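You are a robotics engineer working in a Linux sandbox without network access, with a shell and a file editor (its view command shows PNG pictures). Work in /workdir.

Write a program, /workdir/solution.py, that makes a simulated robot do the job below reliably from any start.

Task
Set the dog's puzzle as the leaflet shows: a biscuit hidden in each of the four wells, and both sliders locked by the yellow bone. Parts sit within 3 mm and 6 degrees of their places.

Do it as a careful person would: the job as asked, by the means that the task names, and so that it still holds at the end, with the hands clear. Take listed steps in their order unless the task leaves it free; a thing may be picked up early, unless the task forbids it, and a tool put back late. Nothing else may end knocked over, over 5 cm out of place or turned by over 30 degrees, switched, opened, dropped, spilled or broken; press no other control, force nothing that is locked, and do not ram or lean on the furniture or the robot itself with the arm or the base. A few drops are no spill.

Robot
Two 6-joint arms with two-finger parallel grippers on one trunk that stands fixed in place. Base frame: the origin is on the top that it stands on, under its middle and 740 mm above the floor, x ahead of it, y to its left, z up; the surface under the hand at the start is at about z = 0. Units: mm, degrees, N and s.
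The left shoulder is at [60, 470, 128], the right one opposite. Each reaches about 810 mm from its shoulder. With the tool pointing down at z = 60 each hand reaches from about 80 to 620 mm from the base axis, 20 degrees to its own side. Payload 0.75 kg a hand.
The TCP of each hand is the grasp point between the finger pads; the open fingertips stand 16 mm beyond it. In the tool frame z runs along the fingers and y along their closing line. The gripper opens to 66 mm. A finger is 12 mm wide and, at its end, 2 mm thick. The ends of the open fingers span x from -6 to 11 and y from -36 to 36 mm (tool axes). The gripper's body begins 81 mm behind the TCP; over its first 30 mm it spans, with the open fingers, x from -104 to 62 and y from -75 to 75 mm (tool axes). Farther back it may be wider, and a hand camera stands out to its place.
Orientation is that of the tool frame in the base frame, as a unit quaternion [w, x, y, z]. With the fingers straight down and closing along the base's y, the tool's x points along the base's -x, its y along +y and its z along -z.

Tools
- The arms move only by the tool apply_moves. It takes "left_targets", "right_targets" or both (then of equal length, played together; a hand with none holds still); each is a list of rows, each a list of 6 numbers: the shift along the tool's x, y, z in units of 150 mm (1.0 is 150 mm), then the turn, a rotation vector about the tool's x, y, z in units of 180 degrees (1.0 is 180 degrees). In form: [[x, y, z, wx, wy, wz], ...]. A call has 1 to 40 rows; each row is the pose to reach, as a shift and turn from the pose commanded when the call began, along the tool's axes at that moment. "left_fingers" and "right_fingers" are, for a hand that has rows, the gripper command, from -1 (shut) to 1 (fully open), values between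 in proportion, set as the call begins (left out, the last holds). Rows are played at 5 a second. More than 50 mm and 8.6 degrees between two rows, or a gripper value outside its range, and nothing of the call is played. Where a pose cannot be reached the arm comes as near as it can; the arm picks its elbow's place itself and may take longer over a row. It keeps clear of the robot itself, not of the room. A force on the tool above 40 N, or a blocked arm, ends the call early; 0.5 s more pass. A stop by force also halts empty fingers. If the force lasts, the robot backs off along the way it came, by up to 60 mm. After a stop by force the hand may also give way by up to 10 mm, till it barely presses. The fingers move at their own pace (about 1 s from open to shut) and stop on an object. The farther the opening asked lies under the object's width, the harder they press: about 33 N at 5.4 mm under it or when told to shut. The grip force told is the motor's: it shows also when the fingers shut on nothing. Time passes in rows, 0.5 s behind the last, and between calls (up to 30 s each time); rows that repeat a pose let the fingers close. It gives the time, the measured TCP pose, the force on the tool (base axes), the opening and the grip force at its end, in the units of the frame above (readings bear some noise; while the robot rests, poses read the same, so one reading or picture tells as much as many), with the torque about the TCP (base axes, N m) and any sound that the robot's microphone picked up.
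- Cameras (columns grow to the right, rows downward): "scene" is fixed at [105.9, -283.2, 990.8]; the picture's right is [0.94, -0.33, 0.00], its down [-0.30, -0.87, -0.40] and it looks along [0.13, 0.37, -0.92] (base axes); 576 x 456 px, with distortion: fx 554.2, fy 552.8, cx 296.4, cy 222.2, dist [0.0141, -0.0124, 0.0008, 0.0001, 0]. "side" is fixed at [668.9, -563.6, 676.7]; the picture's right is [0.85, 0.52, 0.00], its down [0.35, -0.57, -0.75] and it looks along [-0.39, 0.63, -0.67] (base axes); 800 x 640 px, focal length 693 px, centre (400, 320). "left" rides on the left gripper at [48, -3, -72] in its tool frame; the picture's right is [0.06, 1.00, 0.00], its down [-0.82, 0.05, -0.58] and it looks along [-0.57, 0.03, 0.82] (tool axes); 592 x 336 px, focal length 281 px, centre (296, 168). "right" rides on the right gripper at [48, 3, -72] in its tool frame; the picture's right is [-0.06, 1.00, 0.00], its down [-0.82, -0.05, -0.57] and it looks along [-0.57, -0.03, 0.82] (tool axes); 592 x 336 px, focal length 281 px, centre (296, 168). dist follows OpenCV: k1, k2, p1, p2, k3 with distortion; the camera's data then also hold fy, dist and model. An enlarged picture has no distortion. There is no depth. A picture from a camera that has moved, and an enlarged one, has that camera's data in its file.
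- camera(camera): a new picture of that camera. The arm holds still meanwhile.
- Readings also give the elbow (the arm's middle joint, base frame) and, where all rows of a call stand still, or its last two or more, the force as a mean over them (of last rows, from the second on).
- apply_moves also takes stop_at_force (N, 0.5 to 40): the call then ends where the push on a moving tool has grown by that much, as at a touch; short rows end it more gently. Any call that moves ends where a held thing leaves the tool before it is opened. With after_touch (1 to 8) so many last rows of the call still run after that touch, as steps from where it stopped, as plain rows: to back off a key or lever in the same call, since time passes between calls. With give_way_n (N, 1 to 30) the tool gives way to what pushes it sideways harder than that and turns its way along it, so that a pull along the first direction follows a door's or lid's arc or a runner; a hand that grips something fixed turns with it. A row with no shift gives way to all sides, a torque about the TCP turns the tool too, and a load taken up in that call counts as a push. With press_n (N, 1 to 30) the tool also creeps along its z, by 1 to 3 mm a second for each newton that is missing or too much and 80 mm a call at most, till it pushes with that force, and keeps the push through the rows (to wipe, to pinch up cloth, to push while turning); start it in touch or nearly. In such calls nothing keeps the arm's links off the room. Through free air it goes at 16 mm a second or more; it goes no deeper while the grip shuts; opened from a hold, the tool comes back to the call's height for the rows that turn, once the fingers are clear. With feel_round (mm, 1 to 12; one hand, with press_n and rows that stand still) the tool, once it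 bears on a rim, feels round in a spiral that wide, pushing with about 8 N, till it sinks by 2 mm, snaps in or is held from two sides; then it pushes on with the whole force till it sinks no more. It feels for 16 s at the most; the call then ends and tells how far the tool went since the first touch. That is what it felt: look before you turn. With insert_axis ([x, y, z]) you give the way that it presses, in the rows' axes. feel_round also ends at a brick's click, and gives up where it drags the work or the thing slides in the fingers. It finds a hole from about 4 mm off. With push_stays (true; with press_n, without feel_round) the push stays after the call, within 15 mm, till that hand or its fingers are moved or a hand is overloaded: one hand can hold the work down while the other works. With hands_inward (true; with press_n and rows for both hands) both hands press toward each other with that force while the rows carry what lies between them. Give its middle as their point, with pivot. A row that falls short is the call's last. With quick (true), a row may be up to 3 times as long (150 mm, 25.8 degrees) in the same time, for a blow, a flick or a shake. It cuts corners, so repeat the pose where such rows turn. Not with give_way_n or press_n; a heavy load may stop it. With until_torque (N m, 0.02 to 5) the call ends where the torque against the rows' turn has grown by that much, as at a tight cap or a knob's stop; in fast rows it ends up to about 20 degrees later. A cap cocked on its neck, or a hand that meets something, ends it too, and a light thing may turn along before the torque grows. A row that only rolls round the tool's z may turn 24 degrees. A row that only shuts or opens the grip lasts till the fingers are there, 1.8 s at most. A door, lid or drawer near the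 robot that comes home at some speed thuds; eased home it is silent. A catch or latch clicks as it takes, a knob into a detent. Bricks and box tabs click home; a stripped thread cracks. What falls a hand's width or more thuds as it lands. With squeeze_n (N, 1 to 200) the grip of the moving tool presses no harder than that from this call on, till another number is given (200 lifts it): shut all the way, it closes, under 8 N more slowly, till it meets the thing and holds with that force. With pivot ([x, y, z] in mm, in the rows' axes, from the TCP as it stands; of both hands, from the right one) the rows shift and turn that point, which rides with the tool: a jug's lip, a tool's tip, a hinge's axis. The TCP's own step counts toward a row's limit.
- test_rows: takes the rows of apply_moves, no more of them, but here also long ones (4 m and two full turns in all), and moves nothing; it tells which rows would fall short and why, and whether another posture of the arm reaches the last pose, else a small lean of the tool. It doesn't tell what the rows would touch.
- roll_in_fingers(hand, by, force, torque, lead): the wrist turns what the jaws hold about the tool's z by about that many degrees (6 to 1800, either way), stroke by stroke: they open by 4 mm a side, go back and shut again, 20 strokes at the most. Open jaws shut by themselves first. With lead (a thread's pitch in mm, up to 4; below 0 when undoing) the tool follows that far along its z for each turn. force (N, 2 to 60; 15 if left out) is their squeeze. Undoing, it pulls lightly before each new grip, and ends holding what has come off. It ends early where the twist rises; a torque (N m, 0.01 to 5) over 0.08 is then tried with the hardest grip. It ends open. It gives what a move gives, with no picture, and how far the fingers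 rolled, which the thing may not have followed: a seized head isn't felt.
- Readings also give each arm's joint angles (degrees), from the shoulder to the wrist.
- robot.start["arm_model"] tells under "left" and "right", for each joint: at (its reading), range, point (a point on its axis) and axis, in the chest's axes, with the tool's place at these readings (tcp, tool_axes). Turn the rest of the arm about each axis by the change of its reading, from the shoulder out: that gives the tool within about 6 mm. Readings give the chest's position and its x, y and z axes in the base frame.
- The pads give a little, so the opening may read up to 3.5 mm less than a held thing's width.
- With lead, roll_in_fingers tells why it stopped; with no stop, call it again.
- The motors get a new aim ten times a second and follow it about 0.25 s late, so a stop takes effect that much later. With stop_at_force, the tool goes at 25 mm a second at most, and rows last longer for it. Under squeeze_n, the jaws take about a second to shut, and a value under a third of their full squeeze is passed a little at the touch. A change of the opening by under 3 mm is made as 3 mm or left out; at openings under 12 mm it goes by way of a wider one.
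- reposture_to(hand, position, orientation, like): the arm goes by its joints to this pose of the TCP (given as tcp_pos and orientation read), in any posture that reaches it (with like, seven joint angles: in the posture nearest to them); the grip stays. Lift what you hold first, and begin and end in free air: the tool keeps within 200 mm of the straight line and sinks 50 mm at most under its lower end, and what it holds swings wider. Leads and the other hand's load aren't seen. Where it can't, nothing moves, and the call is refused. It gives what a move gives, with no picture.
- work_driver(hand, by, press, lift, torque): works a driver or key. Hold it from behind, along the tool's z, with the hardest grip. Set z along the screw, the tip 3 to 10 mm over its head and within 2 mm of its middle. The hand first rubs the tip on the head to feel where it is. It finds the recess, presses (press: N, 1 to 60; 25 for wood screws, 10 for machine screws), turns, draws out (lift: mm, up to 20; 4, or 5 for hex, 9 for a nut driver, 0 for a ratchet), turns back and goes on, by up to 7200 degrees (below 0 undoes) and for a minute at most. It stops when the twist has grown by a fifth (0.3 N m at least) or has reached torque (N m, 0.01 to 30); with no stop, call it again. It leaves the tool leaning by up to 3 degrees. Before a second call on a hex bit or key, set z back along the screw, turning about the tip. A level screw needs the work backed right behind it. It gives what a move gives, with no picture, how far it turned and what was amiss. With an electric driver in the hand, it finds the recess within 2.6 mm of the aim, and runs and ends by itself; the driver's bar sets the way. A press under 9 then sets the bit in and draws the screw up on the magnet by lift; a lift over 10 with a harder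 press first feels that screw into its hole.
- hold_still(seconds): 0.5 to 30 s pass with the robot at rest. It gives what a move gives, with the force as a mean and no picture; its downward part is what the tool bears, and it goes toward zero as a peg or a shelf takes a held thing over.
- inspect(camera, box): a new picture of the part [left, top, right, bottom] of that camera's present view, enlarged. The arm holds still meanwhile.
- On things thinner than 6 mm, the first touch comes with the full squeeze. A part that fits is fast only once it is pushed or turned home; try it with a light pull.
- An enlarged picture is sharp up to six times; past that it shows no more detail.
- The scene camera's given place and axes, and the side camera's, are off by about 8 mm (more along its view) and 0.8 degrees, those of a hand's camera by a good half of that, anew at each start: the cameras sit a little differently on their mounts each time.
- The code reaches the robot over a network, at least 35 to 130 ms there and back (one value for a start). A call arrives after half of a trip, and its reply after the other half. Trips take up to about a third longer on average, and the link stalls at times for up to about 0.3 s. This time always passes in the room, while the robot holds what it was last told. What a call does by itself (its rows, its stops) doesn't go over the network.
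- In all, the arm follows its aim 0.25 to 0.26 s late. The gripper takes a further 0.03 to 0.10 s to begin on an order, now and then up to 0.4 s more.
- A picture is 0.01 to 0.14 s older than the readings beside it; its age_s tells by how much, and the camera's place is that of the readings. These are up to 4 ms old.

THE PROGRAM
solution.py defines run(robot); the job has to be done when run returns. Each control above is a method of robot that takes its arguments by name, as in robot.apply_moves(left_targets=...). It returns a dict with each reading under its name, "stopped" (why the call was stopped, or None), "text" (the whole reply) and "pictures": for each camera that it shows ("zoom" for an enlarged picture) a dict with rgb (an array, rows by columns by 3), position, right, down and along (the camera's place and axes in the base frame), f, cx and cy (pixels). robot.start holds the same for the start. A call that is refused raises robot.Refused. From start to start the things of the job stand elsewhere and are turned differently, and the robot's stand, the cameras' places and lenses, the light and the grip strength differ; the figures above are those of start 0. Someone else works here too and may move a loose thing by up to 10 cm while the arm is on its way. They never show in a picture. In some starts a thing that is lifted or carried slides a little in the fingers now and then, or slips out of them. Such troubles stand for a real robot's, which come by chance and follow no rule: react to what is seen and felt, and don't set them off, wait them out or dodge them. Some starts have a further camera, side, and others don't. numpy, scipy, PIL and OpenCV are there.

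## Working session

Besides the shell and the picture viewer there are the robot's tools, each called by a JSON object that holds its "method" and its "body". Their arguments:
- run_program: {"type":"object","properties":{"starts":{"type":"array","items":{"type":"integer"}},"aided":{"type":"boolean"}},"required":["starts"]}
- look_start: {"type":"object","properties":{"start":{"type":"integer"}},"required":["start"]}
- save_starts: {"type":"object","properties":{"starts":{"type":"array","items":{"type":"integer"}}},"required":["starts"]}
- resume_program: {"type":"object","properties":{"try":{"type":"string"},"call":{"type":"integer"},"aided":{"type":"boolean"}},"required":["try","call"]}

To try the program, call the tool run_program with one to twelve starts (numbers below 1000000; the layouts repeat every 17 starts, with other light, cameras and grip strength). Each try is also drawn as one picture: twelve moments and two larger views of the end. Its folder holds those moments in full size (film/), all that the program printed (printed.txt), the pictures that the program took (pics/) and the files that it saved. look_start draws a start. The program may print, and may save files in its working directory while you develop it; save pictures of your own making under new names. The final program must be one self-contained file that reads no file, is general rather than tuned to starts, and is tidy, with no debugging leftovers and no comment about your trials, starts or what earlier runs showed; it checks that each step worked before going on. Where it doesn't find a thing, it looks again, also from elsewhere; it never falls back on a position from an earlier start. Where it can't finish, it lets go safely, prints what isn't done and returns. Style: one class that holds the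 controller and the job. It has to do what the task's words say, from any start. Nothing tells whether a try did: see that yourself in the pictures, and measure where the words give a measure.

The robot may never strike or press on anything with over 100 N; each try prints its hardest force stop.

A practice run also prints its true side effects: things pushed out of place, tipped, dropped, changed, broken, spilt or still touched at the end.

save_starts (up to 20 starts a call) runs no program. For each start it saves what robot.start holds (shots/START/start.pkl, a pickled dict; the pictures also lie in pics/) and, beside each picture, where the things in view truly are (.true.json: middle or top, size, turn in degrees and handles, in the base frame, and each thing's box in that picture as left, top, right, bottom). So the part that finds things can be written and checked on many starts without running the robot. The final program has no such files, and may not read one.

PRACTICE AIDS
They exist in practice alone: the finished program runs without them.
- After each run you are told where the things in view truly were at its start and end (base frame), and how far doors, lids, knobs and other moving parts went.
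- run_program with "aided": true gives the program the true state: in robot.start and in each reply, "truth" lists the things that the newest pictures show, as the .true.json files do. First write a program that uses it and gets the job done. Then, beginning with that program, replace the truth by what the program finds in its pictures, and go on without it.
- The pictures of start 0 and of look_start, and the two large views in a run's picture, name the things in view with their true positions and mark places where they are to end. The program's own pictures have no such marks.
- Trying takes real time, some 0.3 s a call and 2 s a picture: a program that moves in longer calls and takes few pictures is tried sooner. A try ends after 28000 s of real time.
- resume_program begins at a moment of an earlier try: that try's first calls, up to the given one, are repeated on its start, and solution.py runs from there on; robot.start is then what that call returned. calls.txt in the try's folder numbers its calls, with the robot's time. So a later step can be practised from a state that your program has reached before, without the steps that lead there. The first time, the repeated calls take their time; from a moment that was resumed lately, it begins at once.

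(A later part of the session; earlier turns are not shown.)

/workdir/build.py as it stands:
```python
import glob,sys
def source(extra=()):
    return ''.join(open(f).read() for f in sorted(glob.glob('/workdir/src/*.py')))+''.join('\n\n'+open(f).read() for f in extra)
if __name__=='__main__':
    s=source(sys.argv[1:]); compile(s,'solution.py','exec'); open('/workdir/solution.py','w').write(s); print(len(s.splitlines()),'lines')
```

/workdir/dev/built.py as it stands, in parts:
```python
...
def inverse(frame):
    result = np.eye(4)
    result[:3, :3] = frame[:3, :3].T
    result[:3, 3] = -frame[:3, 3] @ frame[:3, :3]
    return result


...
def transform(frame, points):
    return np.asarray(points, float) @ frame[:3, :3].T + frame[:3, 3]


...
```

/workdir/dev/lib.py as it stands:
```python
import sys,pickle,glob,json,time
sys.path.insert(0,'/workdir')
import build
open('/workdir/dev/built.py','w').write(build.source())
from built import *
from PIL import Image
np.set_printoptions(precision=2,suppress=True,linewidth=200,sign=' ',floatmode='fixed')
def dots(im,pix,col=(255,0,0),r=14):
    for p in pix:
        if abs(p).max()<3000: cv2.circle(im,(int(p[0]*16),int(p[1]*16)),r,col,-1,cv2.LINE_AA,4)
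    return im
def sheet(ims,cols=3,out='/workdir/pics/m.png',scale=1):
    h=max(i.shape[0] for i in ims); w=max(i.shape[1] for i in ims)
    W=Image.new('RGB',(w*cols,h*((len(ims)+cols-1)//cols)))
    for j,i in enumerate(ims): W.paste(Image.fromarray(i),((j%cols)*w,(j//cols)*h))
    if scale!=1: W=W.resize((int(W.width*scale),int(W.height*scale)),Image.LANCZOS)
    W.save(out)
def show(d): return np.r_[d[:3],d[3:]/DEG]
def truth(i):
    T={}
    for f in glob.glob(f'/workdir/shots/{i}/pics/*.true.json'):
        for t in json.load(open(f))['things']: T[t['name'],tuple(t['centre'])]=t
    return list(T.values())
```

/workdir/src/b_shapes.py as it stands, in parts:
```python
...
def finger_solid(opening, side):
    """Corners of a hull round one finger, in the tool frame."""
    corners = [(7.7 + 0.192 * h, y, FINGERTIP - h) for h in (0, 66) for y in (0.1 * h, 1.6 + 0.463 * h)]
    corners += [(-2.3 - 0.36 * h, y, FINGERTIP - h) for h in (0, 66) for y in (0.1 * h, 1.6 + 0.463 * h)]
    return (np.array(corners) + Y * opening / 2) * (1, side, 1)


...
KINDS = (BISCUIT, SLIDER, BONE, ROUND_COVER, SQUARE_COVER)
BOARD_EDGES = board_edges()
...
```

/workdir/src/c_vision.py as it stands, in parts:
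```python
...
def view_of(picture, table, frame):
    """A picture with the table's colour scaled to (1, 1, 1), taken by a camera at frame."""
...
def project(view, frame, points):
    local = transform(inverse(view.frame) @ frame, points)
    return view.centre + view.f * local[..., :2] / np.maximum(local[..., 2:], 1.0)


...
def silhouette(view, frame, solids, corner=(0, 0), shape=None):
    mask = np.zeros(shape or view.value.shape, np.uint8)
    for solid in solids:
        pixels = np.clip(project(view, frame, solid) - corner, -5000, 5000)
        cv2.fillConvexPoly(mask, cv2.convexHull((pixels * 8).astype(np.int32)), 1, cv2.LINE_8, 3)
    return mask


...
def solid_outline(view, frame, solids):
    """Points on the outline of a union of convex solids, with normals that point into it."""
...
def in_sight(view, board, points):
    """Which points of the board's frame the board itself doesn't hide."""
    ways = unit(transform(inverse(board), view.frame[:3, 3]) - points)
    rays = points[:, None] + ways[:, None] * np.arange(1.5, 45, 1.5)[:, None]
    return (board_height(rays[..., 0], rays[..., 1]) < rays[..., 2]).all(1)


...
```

```bash
cd /workdir && for s in 0 1 2; do echo == $s; awk '/PLAN slider/{f=1} f' runs/009_start$s/trace.txt | grep -v 'glide\|boardfit' | cut -c1-170; done
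```

```text
== 0
 134  193.2 PLAN slider left [371 217] -> [-56 -40]  yaw 195 lean 10 turn 180 cost 0.8
 141  204.8       fit slider share 0.99 n 130 match 0.99 seen 0.92 [-0.4 0.1 -0.2 -0.1 -0.1 -0.1]
 143  207.5     settle True 1 calls miss [-1.2 -0.1 -0.1] [0.0 -0.1 -0.1]
 145  209.5       fit slider share 1.00 n 130 match 0.99 seen 0.96 [0.4 -0.2 -0.5 -0.1 0.0 0.1]
 145  209.5     settle True 0 calls miss [-0.8 0.3 -0.0] [-0.0 0.1 -0.2]
 148  211.7       fit slider share 1.00 n 102 match 0.99 seen 0.81 [-0.3 -0.5 -0.4 -0.1 0.1 -0.1]
 148  211.7   picked span 18.9 grip err [-0.9 -0.1 0.6 0.0 0.2 0.2]
 151  217.3       fit slider share 0.98 n 100 match 0.96 seen 0.81 [-0.0 0.1 -0.1 0.2 -0.1 0.0]
 151  217.3     grip change [-0.0 0.1 -0.1 0.2 -0.1 0.0] 18.9
 151  217.3     board True [-1.0 -0.3 -0.1 -0.1 -0.1 0.0]
 156  224.3     settle True 5 calls miss [0.5 -0.1 -0.7] [0.5 0.1 0.0]
 157  224.3       fit slider share 0.99 n 100 match 0.96 seen 0.81 [0.2 0.2 0.2 0.0 -0.1 -0.1]
 157  224.3     grip change [0.2 0.2 0.2 0.0 -0.1 -0.1] 18.9
 157  224.3     board True [0.0 0.2 0.2 -0.1 -0.1 -0.1]
 158  226.3     stage at [-1.4 2.2 4.9] rot [6.7 0.6 0.3] way [-0.0 -1.0 -0.0] lead [-0.2 0.3 0.5 -0.1 -1.3 -0.0]
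 159  227.5     stage at [-3.4 -1.2 2.8] rot [6.9 0.4 0.3] way [-0.0 -1.0 -0.0] lead [0.3 -1.8 -0.4 0.0 -0.4 0.2]
 160  228.7     stage at [-2.0 -1.2 2.9] rot [7.0 -0.0 0.4] way [-0.0 -1.0 -0.0] lead [0.2 0.9 -1.4 0.2 -0.3 -0.0]
 161  232.2     stage at [-3.1 -0.6 -0.4] rot [0.2 0.4 -0.1] way [-0.0 -1.0 -0.0] lead [-0.3 0.9 -1.4 0.1 -0.1 -0.2]
 163  235.6       fit slider share 0.79 n 82 match 0.75 seen 0.80 [-0.1 0.4 0.1 0.7 0.3 -0.0]
 163  235.6     grip change [-0.1 0.4 0.1 0.7 0.3 -0.0] 18.9
 163  235.6     board True [-0.0 0.2 0.0 -0.0 -0.1 -0.1]
 163  235.6     slide at [1.3 -0.2 0.7] rot [-0.7 -0.6 -0.1] way None lead [-0.3 -1.9 0.0 -0.1 -0.4 0.0]
 167  239.6     board True [-0.2 0.0 -0.2 -0.1 -0.1 0.0]
 167  239.6 PLAN slider right [388 -182] -> [56 -40]  yaw 135 lean 20 turn 0 cost 2.2
 174  252.0       fit slider share 0.98 n 110 match 0.99 seen 0.93 [-0.5 0.3 0.1 0.1 -0.0 -0.1]
 176  254.5     settle True 1 calls miss [-0.0 -0.2 -1.5] [-0.1 0.0 0.4]
 178  256.3       fit slider share 1.00 n 115 match 0.99 seen 0.95 [0.1 0.3 0.2 0.0 -0.1 0.0]
 180  258.9     settle True 2 calls miss [-0.0 0.7 -0.3] [-0.2 0.5 -0.0]
 183  261.0       fit slider share 1.00 n 92 match 0.97 seen 0.89 [-0.6 -0.7 0.2 -0.0 0.0 0.1]
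 183  261.0   picked span 19.2 grip err [0.1 0.4 -0.4 -0.4 0.2 0.1]
 186  267.9       fit slider share 0.75 n 101 match 0.90 seen 0.91 [-0.1 -0.5 0.1 -0.3 0.3 0.3]
 186  267.9     grip change [-0.1 -0.5 0.1 -0.3 0.3 0.3] 19.2
 186  267.9     board True [0.6 0.1 0.0 -0.1 0.0 0.3]
 187  270.3     settle True 1 calls miss [-0.8 0.2 -1.7] [-0.4 0.0 0.1]
 188  270.3       fit slider share 0.84 n 112 match 0.90 seen 0.91 [0.2 -0.3 0.4 -0.1 0.3 0.2]
 188  270.3     grip change [0.2 -0.3 0.4 -0.1 0.3 0.2] 19.2
 188  270.3     board True [0.1 -0.1 0.0 -0.1 -0.0 -0.0]
 189  272.3     stage at [0.9 -0.3 3.0] rot [6.0 0.1 -0.5] way [-0.0 -1.0 -0.0] lead [-0.0 0.2 -0.2 0.5 -0.8 -0.2]
 190  273.5     stage at [2.3 -0.4 3.1] rot [6.6 0.3 -0.6] way [-0.0 -1.0 -0.0] lead [-0.5 -1.9 -0.1 -0.1 -0.3 -0.1]
 191  274.7     stage at [2.3 -0.4 3.3] rot [6.7 -0.1 -0.6] way [-0.0 -1.0 -0.0] lead [-0.3 0.3 -0.5 -0.2 -0.5 -0.2]
 192  278.6     stage at [1.6 -1.2 0.3] rot [-0.4 0.0 -0.4] way [-0.0 -1.0 -0.0] lead [-0.0 0.4 -0.8 -0.2 -0.4 0.1]
 194  281.8       fit slider share 0.89 n 77 match 0.64 seen 0.91 [-0.2 0.7 -0.3 0.4 -0.3 -0.2]
 194  281.8     grip change [-0.2 0.7 -0.3 0.4 -0.3 -0.2] 19.2
 194  281.8     board True [0.6 -0.4 0.5 -0.3 -0.1 -0.1]
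 194  281.8     slide at [-1.7 0.1 -0.5] rot [0.5 0.1 0.0] way None lead [0.1 -1.9 -0.0 0.2 -0.7 -0.3]
 198  285.6     board True [-0.4 -0.0 0.3 -0.2 -0.1 0.0]
 198  285.6 PLAN bone right [200 -128] -> [0 -40]  yaw 0 lean 20 turn 180 cost 2.7
 204  291.8       fit bone share 0.96 n 139 match 0.99 seen 0.99 [1.0 -0.4 -0.0 -0.0 0.3 -0.1]
 205  293.1     settle True 0 calls miss [-1.4 -1.4 -0.8] [0.2 0.1 0.2]
 207  295.0       fit bone share 0.99 n 138 match 0.99 seen 0.94 [-0.1 0.1 0.1 0.0 0.2 -0.0]
 210  298.8     settle True 3 calls miss [-0.6 -0.7 -1.0] [-0.2 0.2 -0.2]
 213  300.9       fit bone share 1.00 n 118 match 0.99 seen 0.80 [-0.0 -0.4 0.2 0.1 -0.1 0.6]
 213  300.9   picked span 11.9 grip err [0.9 -0.4 0.9 -0.0 -0.5 0.7]
 216  307.5       fit bone share 1.00 n 118 match 0.97 seen 0.80 [0.3 0.0 -0.3 0.1 0.1 -0.1]
 216  307.5     grip change [0.3 0.0 -0.3 0.1 0.1 -0.1] 11.9
 216  307.5     board True [-0.8 0.9 -0.0 -0.1 0.0 -0.1]
 220  314.0     settle True 4 calls miss [0.2 0.2 1.5] [0.1 0.2 -0.1]
 221  314.0       fit bone share 1.00 n 117 match 0.97 seen 0.80 [0.1 -0.0 -0.1 -0.0 -0.0 -0.1]
 221  314.0     grip change [0.1 -0.0 -0.1 -0.0 -0.0 -0.1] 11.9
 221  314.0     board True [0.6 0.2 -0.0 -0.0 -0.0 -0.0]
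 222  315.8     stage at [-1.0 0.6 7.6] rot [4.5 4.4 0.3] way [1.0 -1.0 0.0] lead [-0.1 0.1 -0.1 0.1 -0.9 0.0]
 223  317.0     stage at [1.1 -1.5 7.1] rot [4.5 4.7 0.6] way [1.0 -1.0 0.0] lead [0.5 -2.2 0.2 0.3 -0.7 0.1]
 224  318.2     stage at [0.5 -0.0 4.7] rot [5.0 4.7 0.4] way [1.0 -1.0 0.0] lead [0.6 0.2 -0.8 0.4 -0.5 0.3]
 225  319.5     stage at [3.0 -2.9 5.0] rot [5.3 4.8 0.7] way [1.0 -1.0 0.0] lead [-0.1 -1.9 0.2 -0.1 -0.6 -0.1]
 226  320.7     stage at [2.6 -2.4 4.1] rot [5.3 4.9 0.2] way [1.0 -1.0 0.0] lead [0.2 0.5 -0.8 -0.3 -0.5 -0.1]
 227  324.9     stage at [2.6 -2.1 0.1] rot [0.3 -0.3 0.2] way [1.0 -1.0 0.0] lead [0.3 0.7 -1.3 0.2 0.1 -0.0]
 231  328.8     board True [2.5 -2.0 -0.0 -0.1 0.0 1.0]
 231  328.8 PLAN round cover right [481 -254] -> [-52 46]  yaw 30 lean 30 turn 105 cost 7.7
 237  335.9       fit round cover share 0.97 n 116 match 0.99 seen 0.71 [-2.3 1.5 0.6 0.1 -0.1 0.0]
 239  338.4     settle True 1 calls miss [0.2 -0.0 -1.8] [-0.4 0.6 0.1]
 241  340.3       fit round cover share 0.98 n 188 match 0.99 seen 1.00 [0.8 -0.2 0.8 -0.1 0.1 -0.0]
 244  344.1     settle True 3 calls miss [-0.5 -0.5 0.8] [0.1 -0.4 0.2]
 247  346.1       fit round cover share 0.95 n 141 match 0.99 seen 0.97 [0.5 -0.6 0.7 -0.1 -0.0 -0.0]
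 247  346.1   picked span 19.2 grip err [0.4 -0.1 -0.3 0.0 0.3 -0.3]
 250  352.2       fit round cover share 0.88 n 121 match 0.97 seen 0.96 [-0.0 -0.1 -0.0 0.5 -0.3 -0.0]
 250  352.2     grip change [-0.0 -0.1 -0.0 0.5 -0.3 -0.0] 19.2
 250  352.2     board False [0.0 0.0 -0.0 -0.1 0.0 -0.0]
 250  352.2 SETBACK in align : the board is out of sight
 250  352.2 END cpu 13
== 1
 150  202.6 PLAN slider left [86 300] -> [-56 -40]  yaw 105 lean 20 turn 180 cost 2.2
 157  219.0       fit slider share 0.00 n 0 match 0.00 seen 0.89 [0.0 0.0 0.0 0.0 0.0 0.0]
 157  219.0 SETBACK in pick : the slider is no longer where it was
 157  219.0 PLAN slider left [86 300] -> [-56 -40]  yaw 105 lean 20 turn 180 cost 2.2
 161  222.5 SETBACK in pick : the slider has been moved
 161  222.5 PLAN slider right [116 -160] -> [-56 -40]  yaw 225 lean 20 turn 180 cost 2.6
 167  236.7       fit slider share 0.81 n 78 match 0.95 seen 0.81 [-1.1 1.2 -3.9 0.2 0.1 -2.0]
 169  239.1     settle True 1 calls miss [1.0 0.6 1.3] [1.1 0.2 0.1]
 171  241.0       fit slider share 0.95 n 128 match 0.93 seen 0.97 [0.4 0.0 -2.4 0.4 -0.2 1.7]
 173  243.4     settle True 2 calls miss [0.9 0.1 -0.2] [-1.3 -0.6 -0.1]
 176  245.7       fit slider share 0.79 n 92 match 0.75 seen 0.90 [-1.1 1.3 -2.4 0.1 0.1 0.9]
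 176  245.7   picked span 17.4 grip err [0.5 1.1 0.3 -1.2 -0.9 1.0]
 179  252.1       fit slider share 0.79 n 100 match 0.87 seen 0.90 [-0.1 0.2 -0.2 0.8 0.6 -0.3]
 179  252.1     grip change [-0.1 0.2 -0.2 0.8 0.6 -0.3] 17.4
 179  252.1     board True [-0.3 -0.4 -0.0 -0.1 0.1 0.0]
 182  256.8     settle True 3 calls miss [0.1 0.4 1.7] [0.0 0.3 -0.2]
 183  256.8       fit slider share 0.82 n 102 match 0.80 seen 0.90 [-0.1 0.0 0.0 0.1 0.4 -0.1]
 183  256.8     grip change [-0.1 0.0 0.0 0.1 0.4 -0.1] 17.4
 183  256.8     board True [0.2 -0.2 0.2 -0.0 0.0 -0.1]
 184  258.9     stage at [-1.5 5.1 11.6] rot [7.5 -0.2 0.1] way [-0.0 -1.0 -0.0] lead [0.0 0.7 0.2 -0.2 -0.8 0.3]
 185  260.4     stage at [-1.0 -2.1 11.2] rot [7.6 -0.2 -0.2] way [-0.0 -1.0 -0.0] lead [0.2 -1.3 -0.0 -0.1 -0.6 0.4]
 186  261.8     stage at [4.1 -3.8 8.9] rot [7.1 -1.4 0.5] way [-0.0 -1.0 -0.0] lead [0.1 0.9 -0.8 0.1 -0.2 -0.0]
 187  265.1     stage at [4.7 -5.9 6.3] rot [0.0 -0.7 -0.7] way [-0.0 -1.0 -0.0] lead [-0.5 1.0 -0.8 0.0 -0.4 -0.5]
 189  266.3       fit slider share 0.42 n 52 match 0.82 seen 0.90 [0.4 0.4 -0.1 -0.0 0.2 0.8]
 189  266.3       fit slider share 0.83 n 100 match 0.84 seen 0.88 [4.9 2.6 1.4 6.2 -1.5 -1.2]
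 189  266.3     grip change [4.9 2.6 1.4 6.2 -1.5 -1.2] 17.4
 189  266.3     board True [-0.4 0.2 -0.1 -0.0 0.1 0.1]
 194  273.7     settle True 5 calls miss [0.9 0.3 2.8] [1.2 -0.8 -0.1]
 195  273.7       fit slider share 0.84 n 103 match 0.75 seen 0.88 [-0.1 -0.2 -0.2 -0.1 0.0 -0.0]
 195  273.7     grip change [-0.1 -0.2 -0.2 -0.1 0.0 -0.0] 17.4
 195  273.7     board True [0.4 -0.6 -0.1 -0.1 0.0 -0.2]
 196  274.9     settle True 1 calls miss [0.9 -0.4 2.3] [0.9 -0.7 -0.4]
 197  274.9       fit slider share 0.83 n 101 match 0.76 seen 0.89 [-0.0 -0.1 -0.2 -0.2 -0.0 -0.0]
 197  274.9     grip change [-0.0 -0.1 -0.2 -0.2 -0.0 -0.0] 17.4
 197  274.9     board True [-0.2 0.1 -0.3 -0.0 0.0 0.0]
 202  280.8     settle True 5 calls miss [0.2 -0.2 0.5] [0.7 -1.0 0.3]
 203  280.8       fit slider share 0.82 n 100 match 0.77 seen 0.88 [0.0 -0.0 0.0 -0.0 0.1 -0.0]
 203  280.8     grip change [0.0 -0.0 0.0 -0.0 0.1 -0.0] 17.4
 203  280.8     board True [0.3 -0.1 -0.2 -0.1 -0.1 0.0]
 204  282.6     stage at [-2.5 3.8 4.1] rot [6.7 0.1 -0.0] way [-0.0 -1.0 -0.0] lead [0.0 0.2 -0.8 -0.2 -0.3 0.4]
 205  284.0     stage at [-4.0 1.0 5.1] rot [7.3 0.2 -0.0] way [-0.0 -1.0 -0.0] lead [0.6 -1.8 -0.1 0.4 -0.1 0.8]
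 206  285.1     stage at [-4.2 0.8 4.9] rot [7.1 0.3 -0.0] way [-0.0 -1.0 -0.0] lead [0.5 0.5 -0.5 0.3 -0.4 1.0]
 207  289.1     stage at [-4.5 0.3 1.1] rot [-0.1 0.2 0.3] way [-0.0 -1.0 -0.0] lead [0.2 0.6 -0.9 0.1 -0.3 0.2]
 209  291.8       fit slider share 0.74 n 57 match 0.78 seen 0.88 [0.3 -0.0 0.9 -0.0 0.0 -0.2]
 209  291.8     grip change [0.3 -0.0 0.9 -0.0 0.0 -0.2] 17.4
 209  291.8     board True [-44.4 -8.6 -0.0 -0.1 -0.0 -1.9]
 209  291.8     slide at [54.6 1.8 2.9] rot [0.3 -0.3 0.9] way None lead [-1.5 -2.0 0.3 0.2 -0.9 -0.5]
 211  295.1       fit slider share 0.72 n 57 match 0.78 seen 0.87 [-1.6 0.4 -0.0 -0.5 -0.1 -1.4]
 211  295.1     grip change [-1.6 0.4 -0.0 -0.5 -0.1 -1.4] 17.4
 211  295.1     board True [-41.8 -7.4 -0.3 -0.1 -0.0 -4.2]
 211  295.1     slide at [57.2 1.3 4.8] rot [1.2 -0.4 2.1] way None lead [-1.7 -1.6 0.1 0.3 -0.4 -0.8]
 213  299.0       fit slider share 0.39 n 32 match 0.76 seen 0.88 [-0.7 -0.2 0.0 0.2 0.3 0.2]
 213  299.0       fit slider share 0.86 n 64 match 0.84 seen 0.88 [-4.1 -3.4 -0.7 -6.4 2.7 -2.5]
 213  299.0     grip change [-4.1 -3.4 -0.7 -6.4 2.7 -2.5] 17.4
 213  299.0     board True [-43.0 -3.1 -0.5 -0.1 0.0 -4.6]
 213  299.0     slide at [61.3 2.5 6.4] rot [7.4 -2.8 1.2] way None lead [-1.8 -1.3 0.1 0.2 -0.7 -0.6]
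 217  302.7     board True [-0.1 -0.1 -0.5 -0.1 0.1 -0.0]
 221  307.9 SURVEY board [232.4 7.3 1.3] leaflet [-85.0 42.0 92.0 1.2] ['bo[199 272]', 'sq[383 -197]', 'sl[111 233]', 'ro[105 94]']
 221  307.9 PLAN slider left [111 233] -> [56 -40]  yaw 285 lean 10 turn 0 cost 2.3
 226  317.6       fit slider share 0.99 n 123 match 0.99 seen 0.99 [0.2 0.5 -1.3 -0.1 -0.1 0.1]
 229  320.9     settle True 2 calls miss [-1.5 1.8 0.3] [-0.4 0.2 -0.1]
 231  322.8       fit slider share 1.00 n 114 match 0.99 seen 0.96 [-0.1 0.1 -1.1 -0.1 -0.0 -0.0]
 231  322.8     settle True 0 calls miss [-0.2 0.7 -1.0] [0.4 -0.1 0.3]
 234  324.8       fit slider share 1.00 n 88 match 0.99 seen 0.81 [0.0 -0.0 -0.9 -0.0 -0.1 -0.4]
 234  324.8   picked span 17.9 grip err [0.3 -1.1 1.6 -0.2 -0.0 -0.3]
 237  330.6       fit slider share 0.48 n 53 match 0.81 seen 0.76 [0.0 -0.2 0.1 0.2 0.5 1.4]
 237  330.6       fit slider share 0.73 n 93 match 0.97 seen 0.84 [-3.5 8.6 5.0 14.1 10.6 -3.2]
 237  330.6     grip change [-3.5 8.6 5.0 14.1 10.6 -3.2] 17.6
 237  330.6     board True [1.0 -22.5 -0.2 -0.0 -0.1 2.6]
 237  330.6 SETBACK in align : the board has been moved
 237  330.6 END cpu 18
== 2
 147  201.9 PLAN slider left [-2 228] -> [-56 -40]  yaw 135 lean 20 turn 0 cost 2.4
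 154  218.7       fit slider share 0.99 n 109 match 0.99 seen 0.84 [-0.2 -0.0 -1.3 -0.1 -0.0 -0.3]
 156  221.0     settle True 1 calls miss [-0.5 2.0 -1.2] [0.2 -0.1 0.0]
 158  222.7       fit slider share 0.77 n 109 match 0.97 seen 0.98 [0.0 0.7 -1.5 -0.2 0.1 0.6]
 158  222.7     settle True 0 calls miss [0.8 -0.1 0.2] [-0.0 -0.2 -0.5]
 161  224.8       fit slider share 0.88 n 106 match 0.97 seen 0.87 [1.0 0.8 -0.6 -0.1 0.2 0.1]
 161  224.8   picked span 17.8 grip err [0.2 1.1 1.2 0.1 0.3 0.6]
 164  232.0       fit slider share 0.77 n 95 match 0.95 seen 0.88 [-0.0 -0.2 -0.4 -0.5 0.6 0.3]
 164  232.0     grip change [-0.0 -0.2 -0.4 -0.5 0.6 0.3] 17.6
 164  232.0     board True [-0.8 -0.0 0.1 -0.2 0.1 0.1]
 166  235.3     settle True 2 calls miss [0.4 -0.9 -1.0] [-0.3 0.4 0.6]
 167  235.3       fit slider share 0.83 n 102 match 0.95 seen 0.87 [-0.0 -0.1 0.3 -0.4 1.0 0.0]
 167  235.3     grip change [-0.0 -0.1 0.3 -0.4 1.0 0.0] 17.6
 167  235.3     board True [0.1 0.2 0.0 -0.2 0.2 -0.0]
 168  236.6     settle True 1 calls miss [-0.0 -0.6 0.9] [-0.3 -0.3 -0.2]
 169  236.6       fit slider share 0.81 n 99 match 0.96 seen 0.87 [-0.1 -0.2 0.2 -0.0 0.5 0.4]
 169  236.6     grip change [-0.1 -0.2 0.2 -0.0 0.5 0.4] 17.6
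 169  236.6     board True [-0.3 -0.3 0.0 -0.2 0.2 0.0]
 170  238.6     stage at [2.6 1.7 3.3] rot [6.5 -0.4 0.2] way [-0.0 -1.0 -0.0] lead [-0.3 0.9 -0.2 0.1 -0.7 -0.8]
 171  240.0     stage at [3.3 0.2 3.6] rot [6.9 -0.5 0.1] way [-0.0 -1.0 -0.0] lead [-0.6 -1.5 0.3 -0.3 -0.8 -0.9]
 172  241.2     stage at [3.3 -0.2 3.1] rot [7.0 -0.2 0.1] way [-0.0 -1.0 -0.0] lead [-0.5 1.1 0.0 -0.2 -0.7 -0.9]
 173  244.8     stage at [1.2 -0.8 0.0] rot [-0.0 -0.2 -0.0] way [-0.0 -1.0 -0.0] lead [0.1 1.1 -0.9 -0.5 -0.3 0.4]
 175  248.0       fit slider share 0.97 n 64 match 0.72 seen 0.82 [-0.1 -1.2 0.6 1.5 -0.5 0.3]
 175  248.0     grip change [-0.1 -1.2 0.6 1.5 -0.5 0.3] 17.6
 175  248.0     board True [0.2 -1.2 0.3 -0.0 0.1 -0.5]
 175  248.0     slide at [2.3 0.4 -0.3] rot [1.3 -0.6 0.3] way None lead [-0.3 0.9 -1.2 -0.2 -0.2 0.2]
 177  249.2       fit slider share 0.93 n 79 match 0.72 seen 0.80 [0.5 -0.5 0.7 0.8 -0.0 -0.5]
 177  249.2     grip change [0.5 -0.5 0.7 0.8 -0.0 -0.5] 17.6
 177  249.2     board True [-0.0 -0.2 0.3 0.1 0.1 -0.0]
 177  249.2     slide at [3.7 0.0 0.4] rot [0.8 -0.6 -0.1] way None lead [0.0 0.9 -1.1 -0.7 -0.6 -0.1]
 181  252.8     board True [0.2 -0.0 0.0 -0.0 0.1 -0.0]
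 181  252.8 PLAN slider right [45 -133] -> [56 -40]  yaw 60 lean 20 turn 180 cost 4.8
 188  266.9       fit slider share 1.00 n 103 match 0.99 seen 0.90 [-0.0 0.0 -0.0 0.1 0.0 -0.1]
 189  267.9     settle True 0 calls miss [-1.4 -1.1 -0.4] [-0.2 0.2 0.0]
 191  269.9       fit slider share 1.00 n 123 match 0.99 seen 0.98 [0.0 0.1 0.1 0.1 0.1 0.1]
 193  272.4     settle True 2 calls miss [-0.2 -0.8 0.1] [-0.3 -0.1 0.5]
 196  274.3       fit slider share 1.00 n 97 match 0.99 seen 0.90 [1.8 -1.0 0.4 0.1 0.0 -0.4]
 196  274.3   picked span 19.1 grip err [-0.3 -0.9 -0.7 -0.1 -0.4 -0.8]
 199  280.6       fit slider share 0.77 n 99 match 0.81 seen 0.91 [0.0 -0.3 0.5 0.0 -0.5 -0.2]
 199  280.6     grip change [0.0 -0.3 0.5 0.0 -0.5 -0.2] 19.1
 199  280.6     board True [0.7 0.8 -0.0 -0.0 -0.1 0.1]
 202  285.6     settle True 3 calls miss [0.8 -0.4 0.2] [-0.5 0.2 0.2]
 203  285.6       fit slider share 0.84 n 97 match 0.74 seen 0.91 [-0.1 -0.2 0.2 0.3 -0.2 -0.2]
 203  285.6     grip change [-0.1 -0.2 0.2 0.3 -0.2 -0.2] 19.1
 203  285.6     board True [0.1 0.2 0.2 0.0 -0.1 0.0]
 205  288.0     settle True 2 calls miss [0.2 -0.8 -1.3] [-0.2 -0.1 -0.1]
 206  288.0       fit slider share 0.86 n 101 match 0.74 seen 0.91 [-0.0 -0.1 0.1 0.0 -0.1 -0.1]
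 206  288.0     grip change [-0.0 -0.1 0.1 0.0 -0.1 -0.1] 19.1
 206  288.0     board True [0.2 -0.3 0.3 0.0 -0.2 0.0]
 207  289.9     stage at [1.8 -1.6 6.0] rot [-6.6 -0.3 -0.2] way [0.0 1.0 0.0] lead [-0.1 0.1 -0.6 0.2 -0.4 -0.4]
 208  291.3     stage at [1.9 2.0 3.7] rot [-6.7 -0.0 0.0] way [0.0 1.0 0.0] lead [0.3 -2.5 -0.1 0.1 -0.4 0.5]
 209  292.4     stage at [2.1 2.1 3.9] rot [-6.7 -0.1 0.2] way [0.0 1.0 0.0] lead [0.3 -2.2 -0.1 0.1 -0.6 0.2]
 210  296.8     stage at [1.2 2.2 1.0] rot [0.2 -0.0 -0.1] way [0.0 1.0 0.0] lead [-0.0 0.2 -1.5 0.2 0.1 0.1]
 212  299.8       fit slider share 0.40 n 31 match 0.66 seen 0.92 [0.8 -0.2 -0.4 0.0 -0.1 -0.4]
 212  299.8       fit slider share 0.93 n 75 match 0.77 seen 0.87 [4.2 4.2 -0.5 8.4 -8.5 3.5]
 212  299.8     grip change [4.2 4.2 -0.5 8.4 -8.5 3.5] 19.1
 212  299.8     board True [26.9 1.2 0.4 -0.1 -0.1 4.3]
 212  299.8     slide at [-55.7 -2.1 4.8] rot [-8.1 10.4 -1.1] way None lead [-1.8 -2.0 -0.4 -1.0 -0.2 -1.1]
 214  303.8       fit slider share 0.20 n 18 match 0.77 seen 0.87 [0.2 0.0 0.1 0.3 0.4 -0.1]
 214  303.8       fit slider share 0.85 n 68 match 0.92 seen 0.82 [5.1 3.4 -1.0 2.3 -12.6 2.4]
 214  303.8     grip change [5.1 3.4 -1.0 2.3 -12.6 2.4] 19.3
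 214  303.8     board True [24.9 -0.1 0.3 -0.0 -0.0 3.9]
 214  303.8     slide at [-57.0 -0.1 5.7] rot [-2.1 14.6 -2.1] way None lead [-1.9 -0.0 -0.7 -1.5 0.1 -0.7]
 216  307.3       fit slider share 0.07 n 5 match 0.74 seen 0.82 [0.1 0.0 0.0 -0.0 0.1 -0.0]
 216  307.3       fit slider share 0.94 n 73 match 0.96 seen 0.73 [4.2 4.8 2.3 8.2 -6.7 -1.5]
 216  307.3     grip change [4.2 4.8 2.3 8.2 -6.7 -1.5] 19.3
 216  307.3     board True [27.2 -0.2 0.2 0.0 0.0 6.0]
 216  307.3     slide at [-56.5 -2.9 8.3] rot [-8.1 9.3 -8.6] way None lead [-1.4 -0.1 -0.4 -1.4 -0.0 0.3]
 220  311.3     board True [-0.4 0.5 0.3 0.1 0.1 -0.0]
 220  311.3 PLAN bone left [360 238] -> [0 -40]  yaw 180 lean 0 turn 180 cost 0.0
 227  324.8       fit bone share 0.99 n 168 match 0.99 seen 1.00 [0.3 -0.1 0.2 -0.1 -0.1 0.2]
 229  327.2     settle True 1 calls miss [0.4 -1.0 -0.0] [0.0 -0.0 0.2]
 231  329.0       fit bone share 1.00 n 100 match 0.99 seen 0.91 [0.2 -0.3 0.2 0.0 -0.1 -0.2]
 232  330.3     settle True 1 calls miss [0.4 -0.4 -0.5] [-0.1 -0.3 0.1]
 235  332.2       fit bone share 1.00 n 105 match 0.99 seen 0.72 [-0.3 -1.7 0.2 -0.0 -0.0 0.2]
 235  332.2   picked span 11.9 grip err [0.1 0.1 0.4 0.3 -0.0 0.3]
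 238  336.9       fit bone share 0.94 n 99 match 0.98 seen 0.72 [0.1 0.2 -0.1 0.1 0.2 -0.2]
 238  336.9     grip change [0.1 0.2 -0.1 0.1 0.2 -0.2] 11.9
 238  336.9     board True [-0.5 0.1 -0.1 -0.1 -0.1 0.0]
 245  347.4 STOPPED stopped in row 4 (left hand): the force on the tool passed its limit at 40 N (the readings are from after the stop); the commanded pose is now the mea
 245  347.4 END cpu 14
```

```bash
cd /workdir && cat > dev/ov.py <<'E'
from lib import *
KIND={k.name:k for k in KINDS}
def load(run):
    d=f'/workdir/runs/{run}'; L=pickle.load(open(d+'/looks.pkl','rb'))
    files=sorted(glob.glob(d+'/pics/*_left.png')+glob.glob(d+'/pics/*_right.png'))
    out={}
    calls=[l.split() for l in open(d+'/calls.txt')]
    allp=sorted(f for f in glob.glob(d+'/pics/*.png') if not f.split('/')[-1].startswith('000'))
    cams=[int(c[0]) for c in calls if c[-1]=='camera']
    m=dict(zip(cams,allp))
    for l in L:
        l['file']=m[l['call']]; out[l['call']]=l
    return out,m
def pic_of(f):
    j=json.load(open(f[:-4]+'.json')); j['rgb']=np.array(Image.open(f).convert('RGB')); return j
def view_at(l):
    j=pic_of(l['file']); v=view_of(j,l['table'],l['frame']); v.hidden=silhouette(v,l['tool'],[finger_solid(l['opening'],s) for s in (1,-1)]); return v,j['rgb']
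def draw(l):
    v,im=view_at(l); im=im.copy()
    if l['board'] is not None: dots(im,project(v,l['board'],BOARD_EDGES[in_sight(v,l['board'],BOARD_EDGES[:,:3]),:3]),(255,0,255),10)
    things=[(n,p,(0,255,255)) for n,p in l['loose']]+[(n,l['board']@p,(0,0,0)) for n,p in l['placed']]
    if l['held']: things.append((l['held'][0],l['tool']@l['held'][1],(255,255,255)))
    for n,p,c in things:
        if transform(inverse(v.frame),p[:3,3])[2]>30: dots(im,solid_outline(v,p,KIND[n].solids)[1],c,11)
    cv2.putText(im,str(l['call']),(5,20),0,0.6,(255,0,0),2)
    return im
if __name__=='__main__':
    ims=[]
    for a in sys.argv[1:]:
        if 'start' in a: L,m=load(a)
        else: ims.append(draw(L[int(a)]))
    sheet(ims,3,scale=0.85 if len(ims)>2 else 1)
E
cat runs/009_start1/pics/160_left.json 2>/dev/null | head -c 400; python3 dev/ov.py 009_start1 155 157 161 165 167 171 176 183 189 203 209 237
```

```text
(no output)
```

View /workdir/pics/m.png

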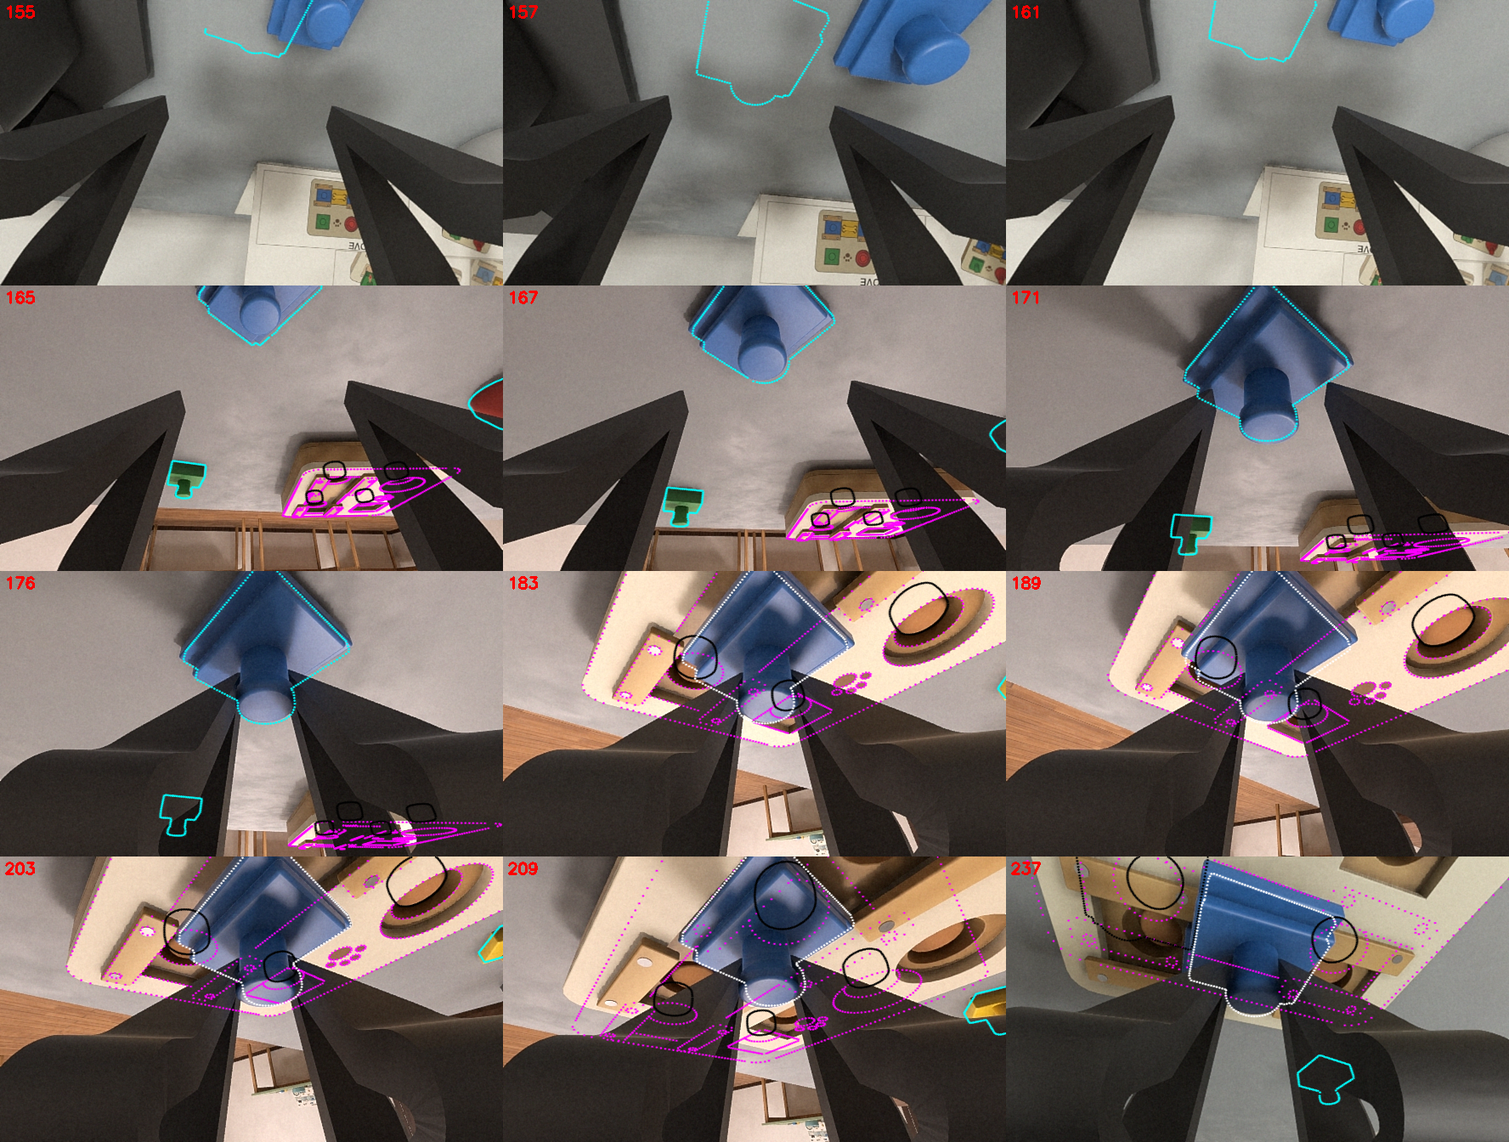

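```bash
cd /workdir && grep -n 'CAL\|SURVEY\|PLAN' runs/009_start1/trace.txt | cut -c1-250; grep -n 'CAL\|SURVEY\|PLAN' runs/009_start2/trace.txt | cut -c1-250
```

```text
1:  12   12.5 SURVEY board [343.7 42.5 11.9] leaflet [-97.0 39.0 92.0 1.2] ['bi[299 -196]', 'bi[244 -259]', 'bi[-11 -153]', 'bi[-6 -212]', 'sl[71 299]', 'sl[99 -162]', 'bo[188 269]', 'ro[140 84]', 'sq[370 -201]']
2:  25   44.7 CAL left [-1.0 -0.0 -0.2 3.0 -0.4 2.0] [1.0 -0.0 -0.1 0.2 0.2 -0.0]
3:  25   44.7 CAL right [-1.4 0.1 -0.0 3.4 -1.5 -0.4] [-0.0 0.1 0.1 -0.2 -0.0 0.0]
4:  28   51.0 SURVEY board [355.1 47.0 12.3] leaflet [-85.0 42.0 93.0 1.2] ['bi[312 -192]', 'bi[257 -255]', 'bi[1 -151]', 'bi[7 -210]', 'sl[81 302]', 'sl[111 -159]', 'bo[198 273]', 'ro[151 88]', 'sq[383 -196]']
5:  28   51.0 PLAN biscuit right [1 -151] -> [-56 -40]  yaw 90 lean 10 turn 345 cost 1.7
32:  57   91.9 PLAN biscuit right [312 -192] -> [-52 46]  yaw 45 lean 20 turn 15 cost 5.0
56:  88  127.2 PLAN biscuit right [257 -255] -> [56 -40]  yaw 45 lean 20 turn 30 cost 7.2
91: 122  165.8 PLAN biscuit right [7 -210] -> [52 46]  yaw 45 lean 30 turn 0 cost 11.6
116: 150  202.6 PLAN slider left [86 300] -> [-56 -40]  yaw 105 lean 20 turn 180 cost 2.2
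121: 157  219.0 PLAN slider left [86 300] -> [-56 -40]  yaw 105 lean 20 turn 180 cost 2.2
124: 161  222.5 PLAN slider right [116 -160] -> [-56 -40]  yaw 225 lean 20 turn 180 cost 2.6
198: 221  307.9 SURVEY board [232.4 7.3 1.3] leaflet [-85.0 42.0 92.0 1.2] ['bo[199 272]', 'sq[383 -197]', 'sl[111 233]', 'ro[105 94]']
199: 221  307.9 PLAN slider left [111 233] -> [56 -40]  yaw 285 lean 10 turn 0 cost 2.3
1:  12   13.0 SURVEY board [336.0 -1.0 169.9] leaflet [-97.0 78.0 88.0 1.2] ['bi[140 -235]', 'bi[198 -283]', 'bi[358 -209]', 'sl[-21 216]', 'sl[30 -146]', 'ro[118 -39]', 'sq[202 -175]', 'bi[-14 -263]', 'bo[339 228]']
2:  25   46.2 CAL left [-0.6 -0.2 -0.2 3.0 -1.6 0.9] [0.9 -0.1 -0.0 0.3 0.1 -0.0]
3:  25   46.2 CAL right [0.2 0.1 0.2 2.0 1.6 1.3] [1.2 0.4 -0.0 -0.3 0.0 -0.0]
4:  28   52.6 SURVEY board [351.8 4.4 169.0] leaflet [-79.0 93.0 88.0 1.2] ['bi[152 -226]', 'bi[209 -275]', 'bi[371 -204]', 'sl[43 -135]', 'ro[133 -30]', 'sq[215 -168]', 'bi[-2 -252]', 'bo[358 234]', 'sl[-2 228]']
5:  28   52.6 PLAN biscuit right [-2 -252] -> [52 46]  yaw 105 lean 0 turn 270 cost 0.7
37:  60   96.2 PLAN biscuit right [209 -275] -> [-52 46]  yaw 45 lean 10 turn 195 cost 1.8
61:  86  131.2 PLAN biscuit right [374 -201] -> [56 -40]  yaw 45 lean 20 turn 210 cost 3.7
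89: 113  161.7 PLAN biscuit right [155 -223] -> [-56 -40]  yaw 75 lean 20 turn 180 cost 6.7
122: 147  201.9 PLAN slider left [-2 228] -> [-56 -40]  yaw 135 lean 20 turn 0 cost 2.4
166: 181  252.8 PLAN slider right [45 -133] -> [56 -40]  yaw 60 lean 20 turn 180 cost 4.8
221: 220  311.3 PLAN bone left [360 238] -> [0 -40]  yaw 180 lean 0 turn 180 cost 0.0
```

```bash
cd /workdir && python3 dev/ov.py 009_start0 216 221 231 235 237 247 250 009_start2 199 206 212 175 164
```

```text
(no output)
```

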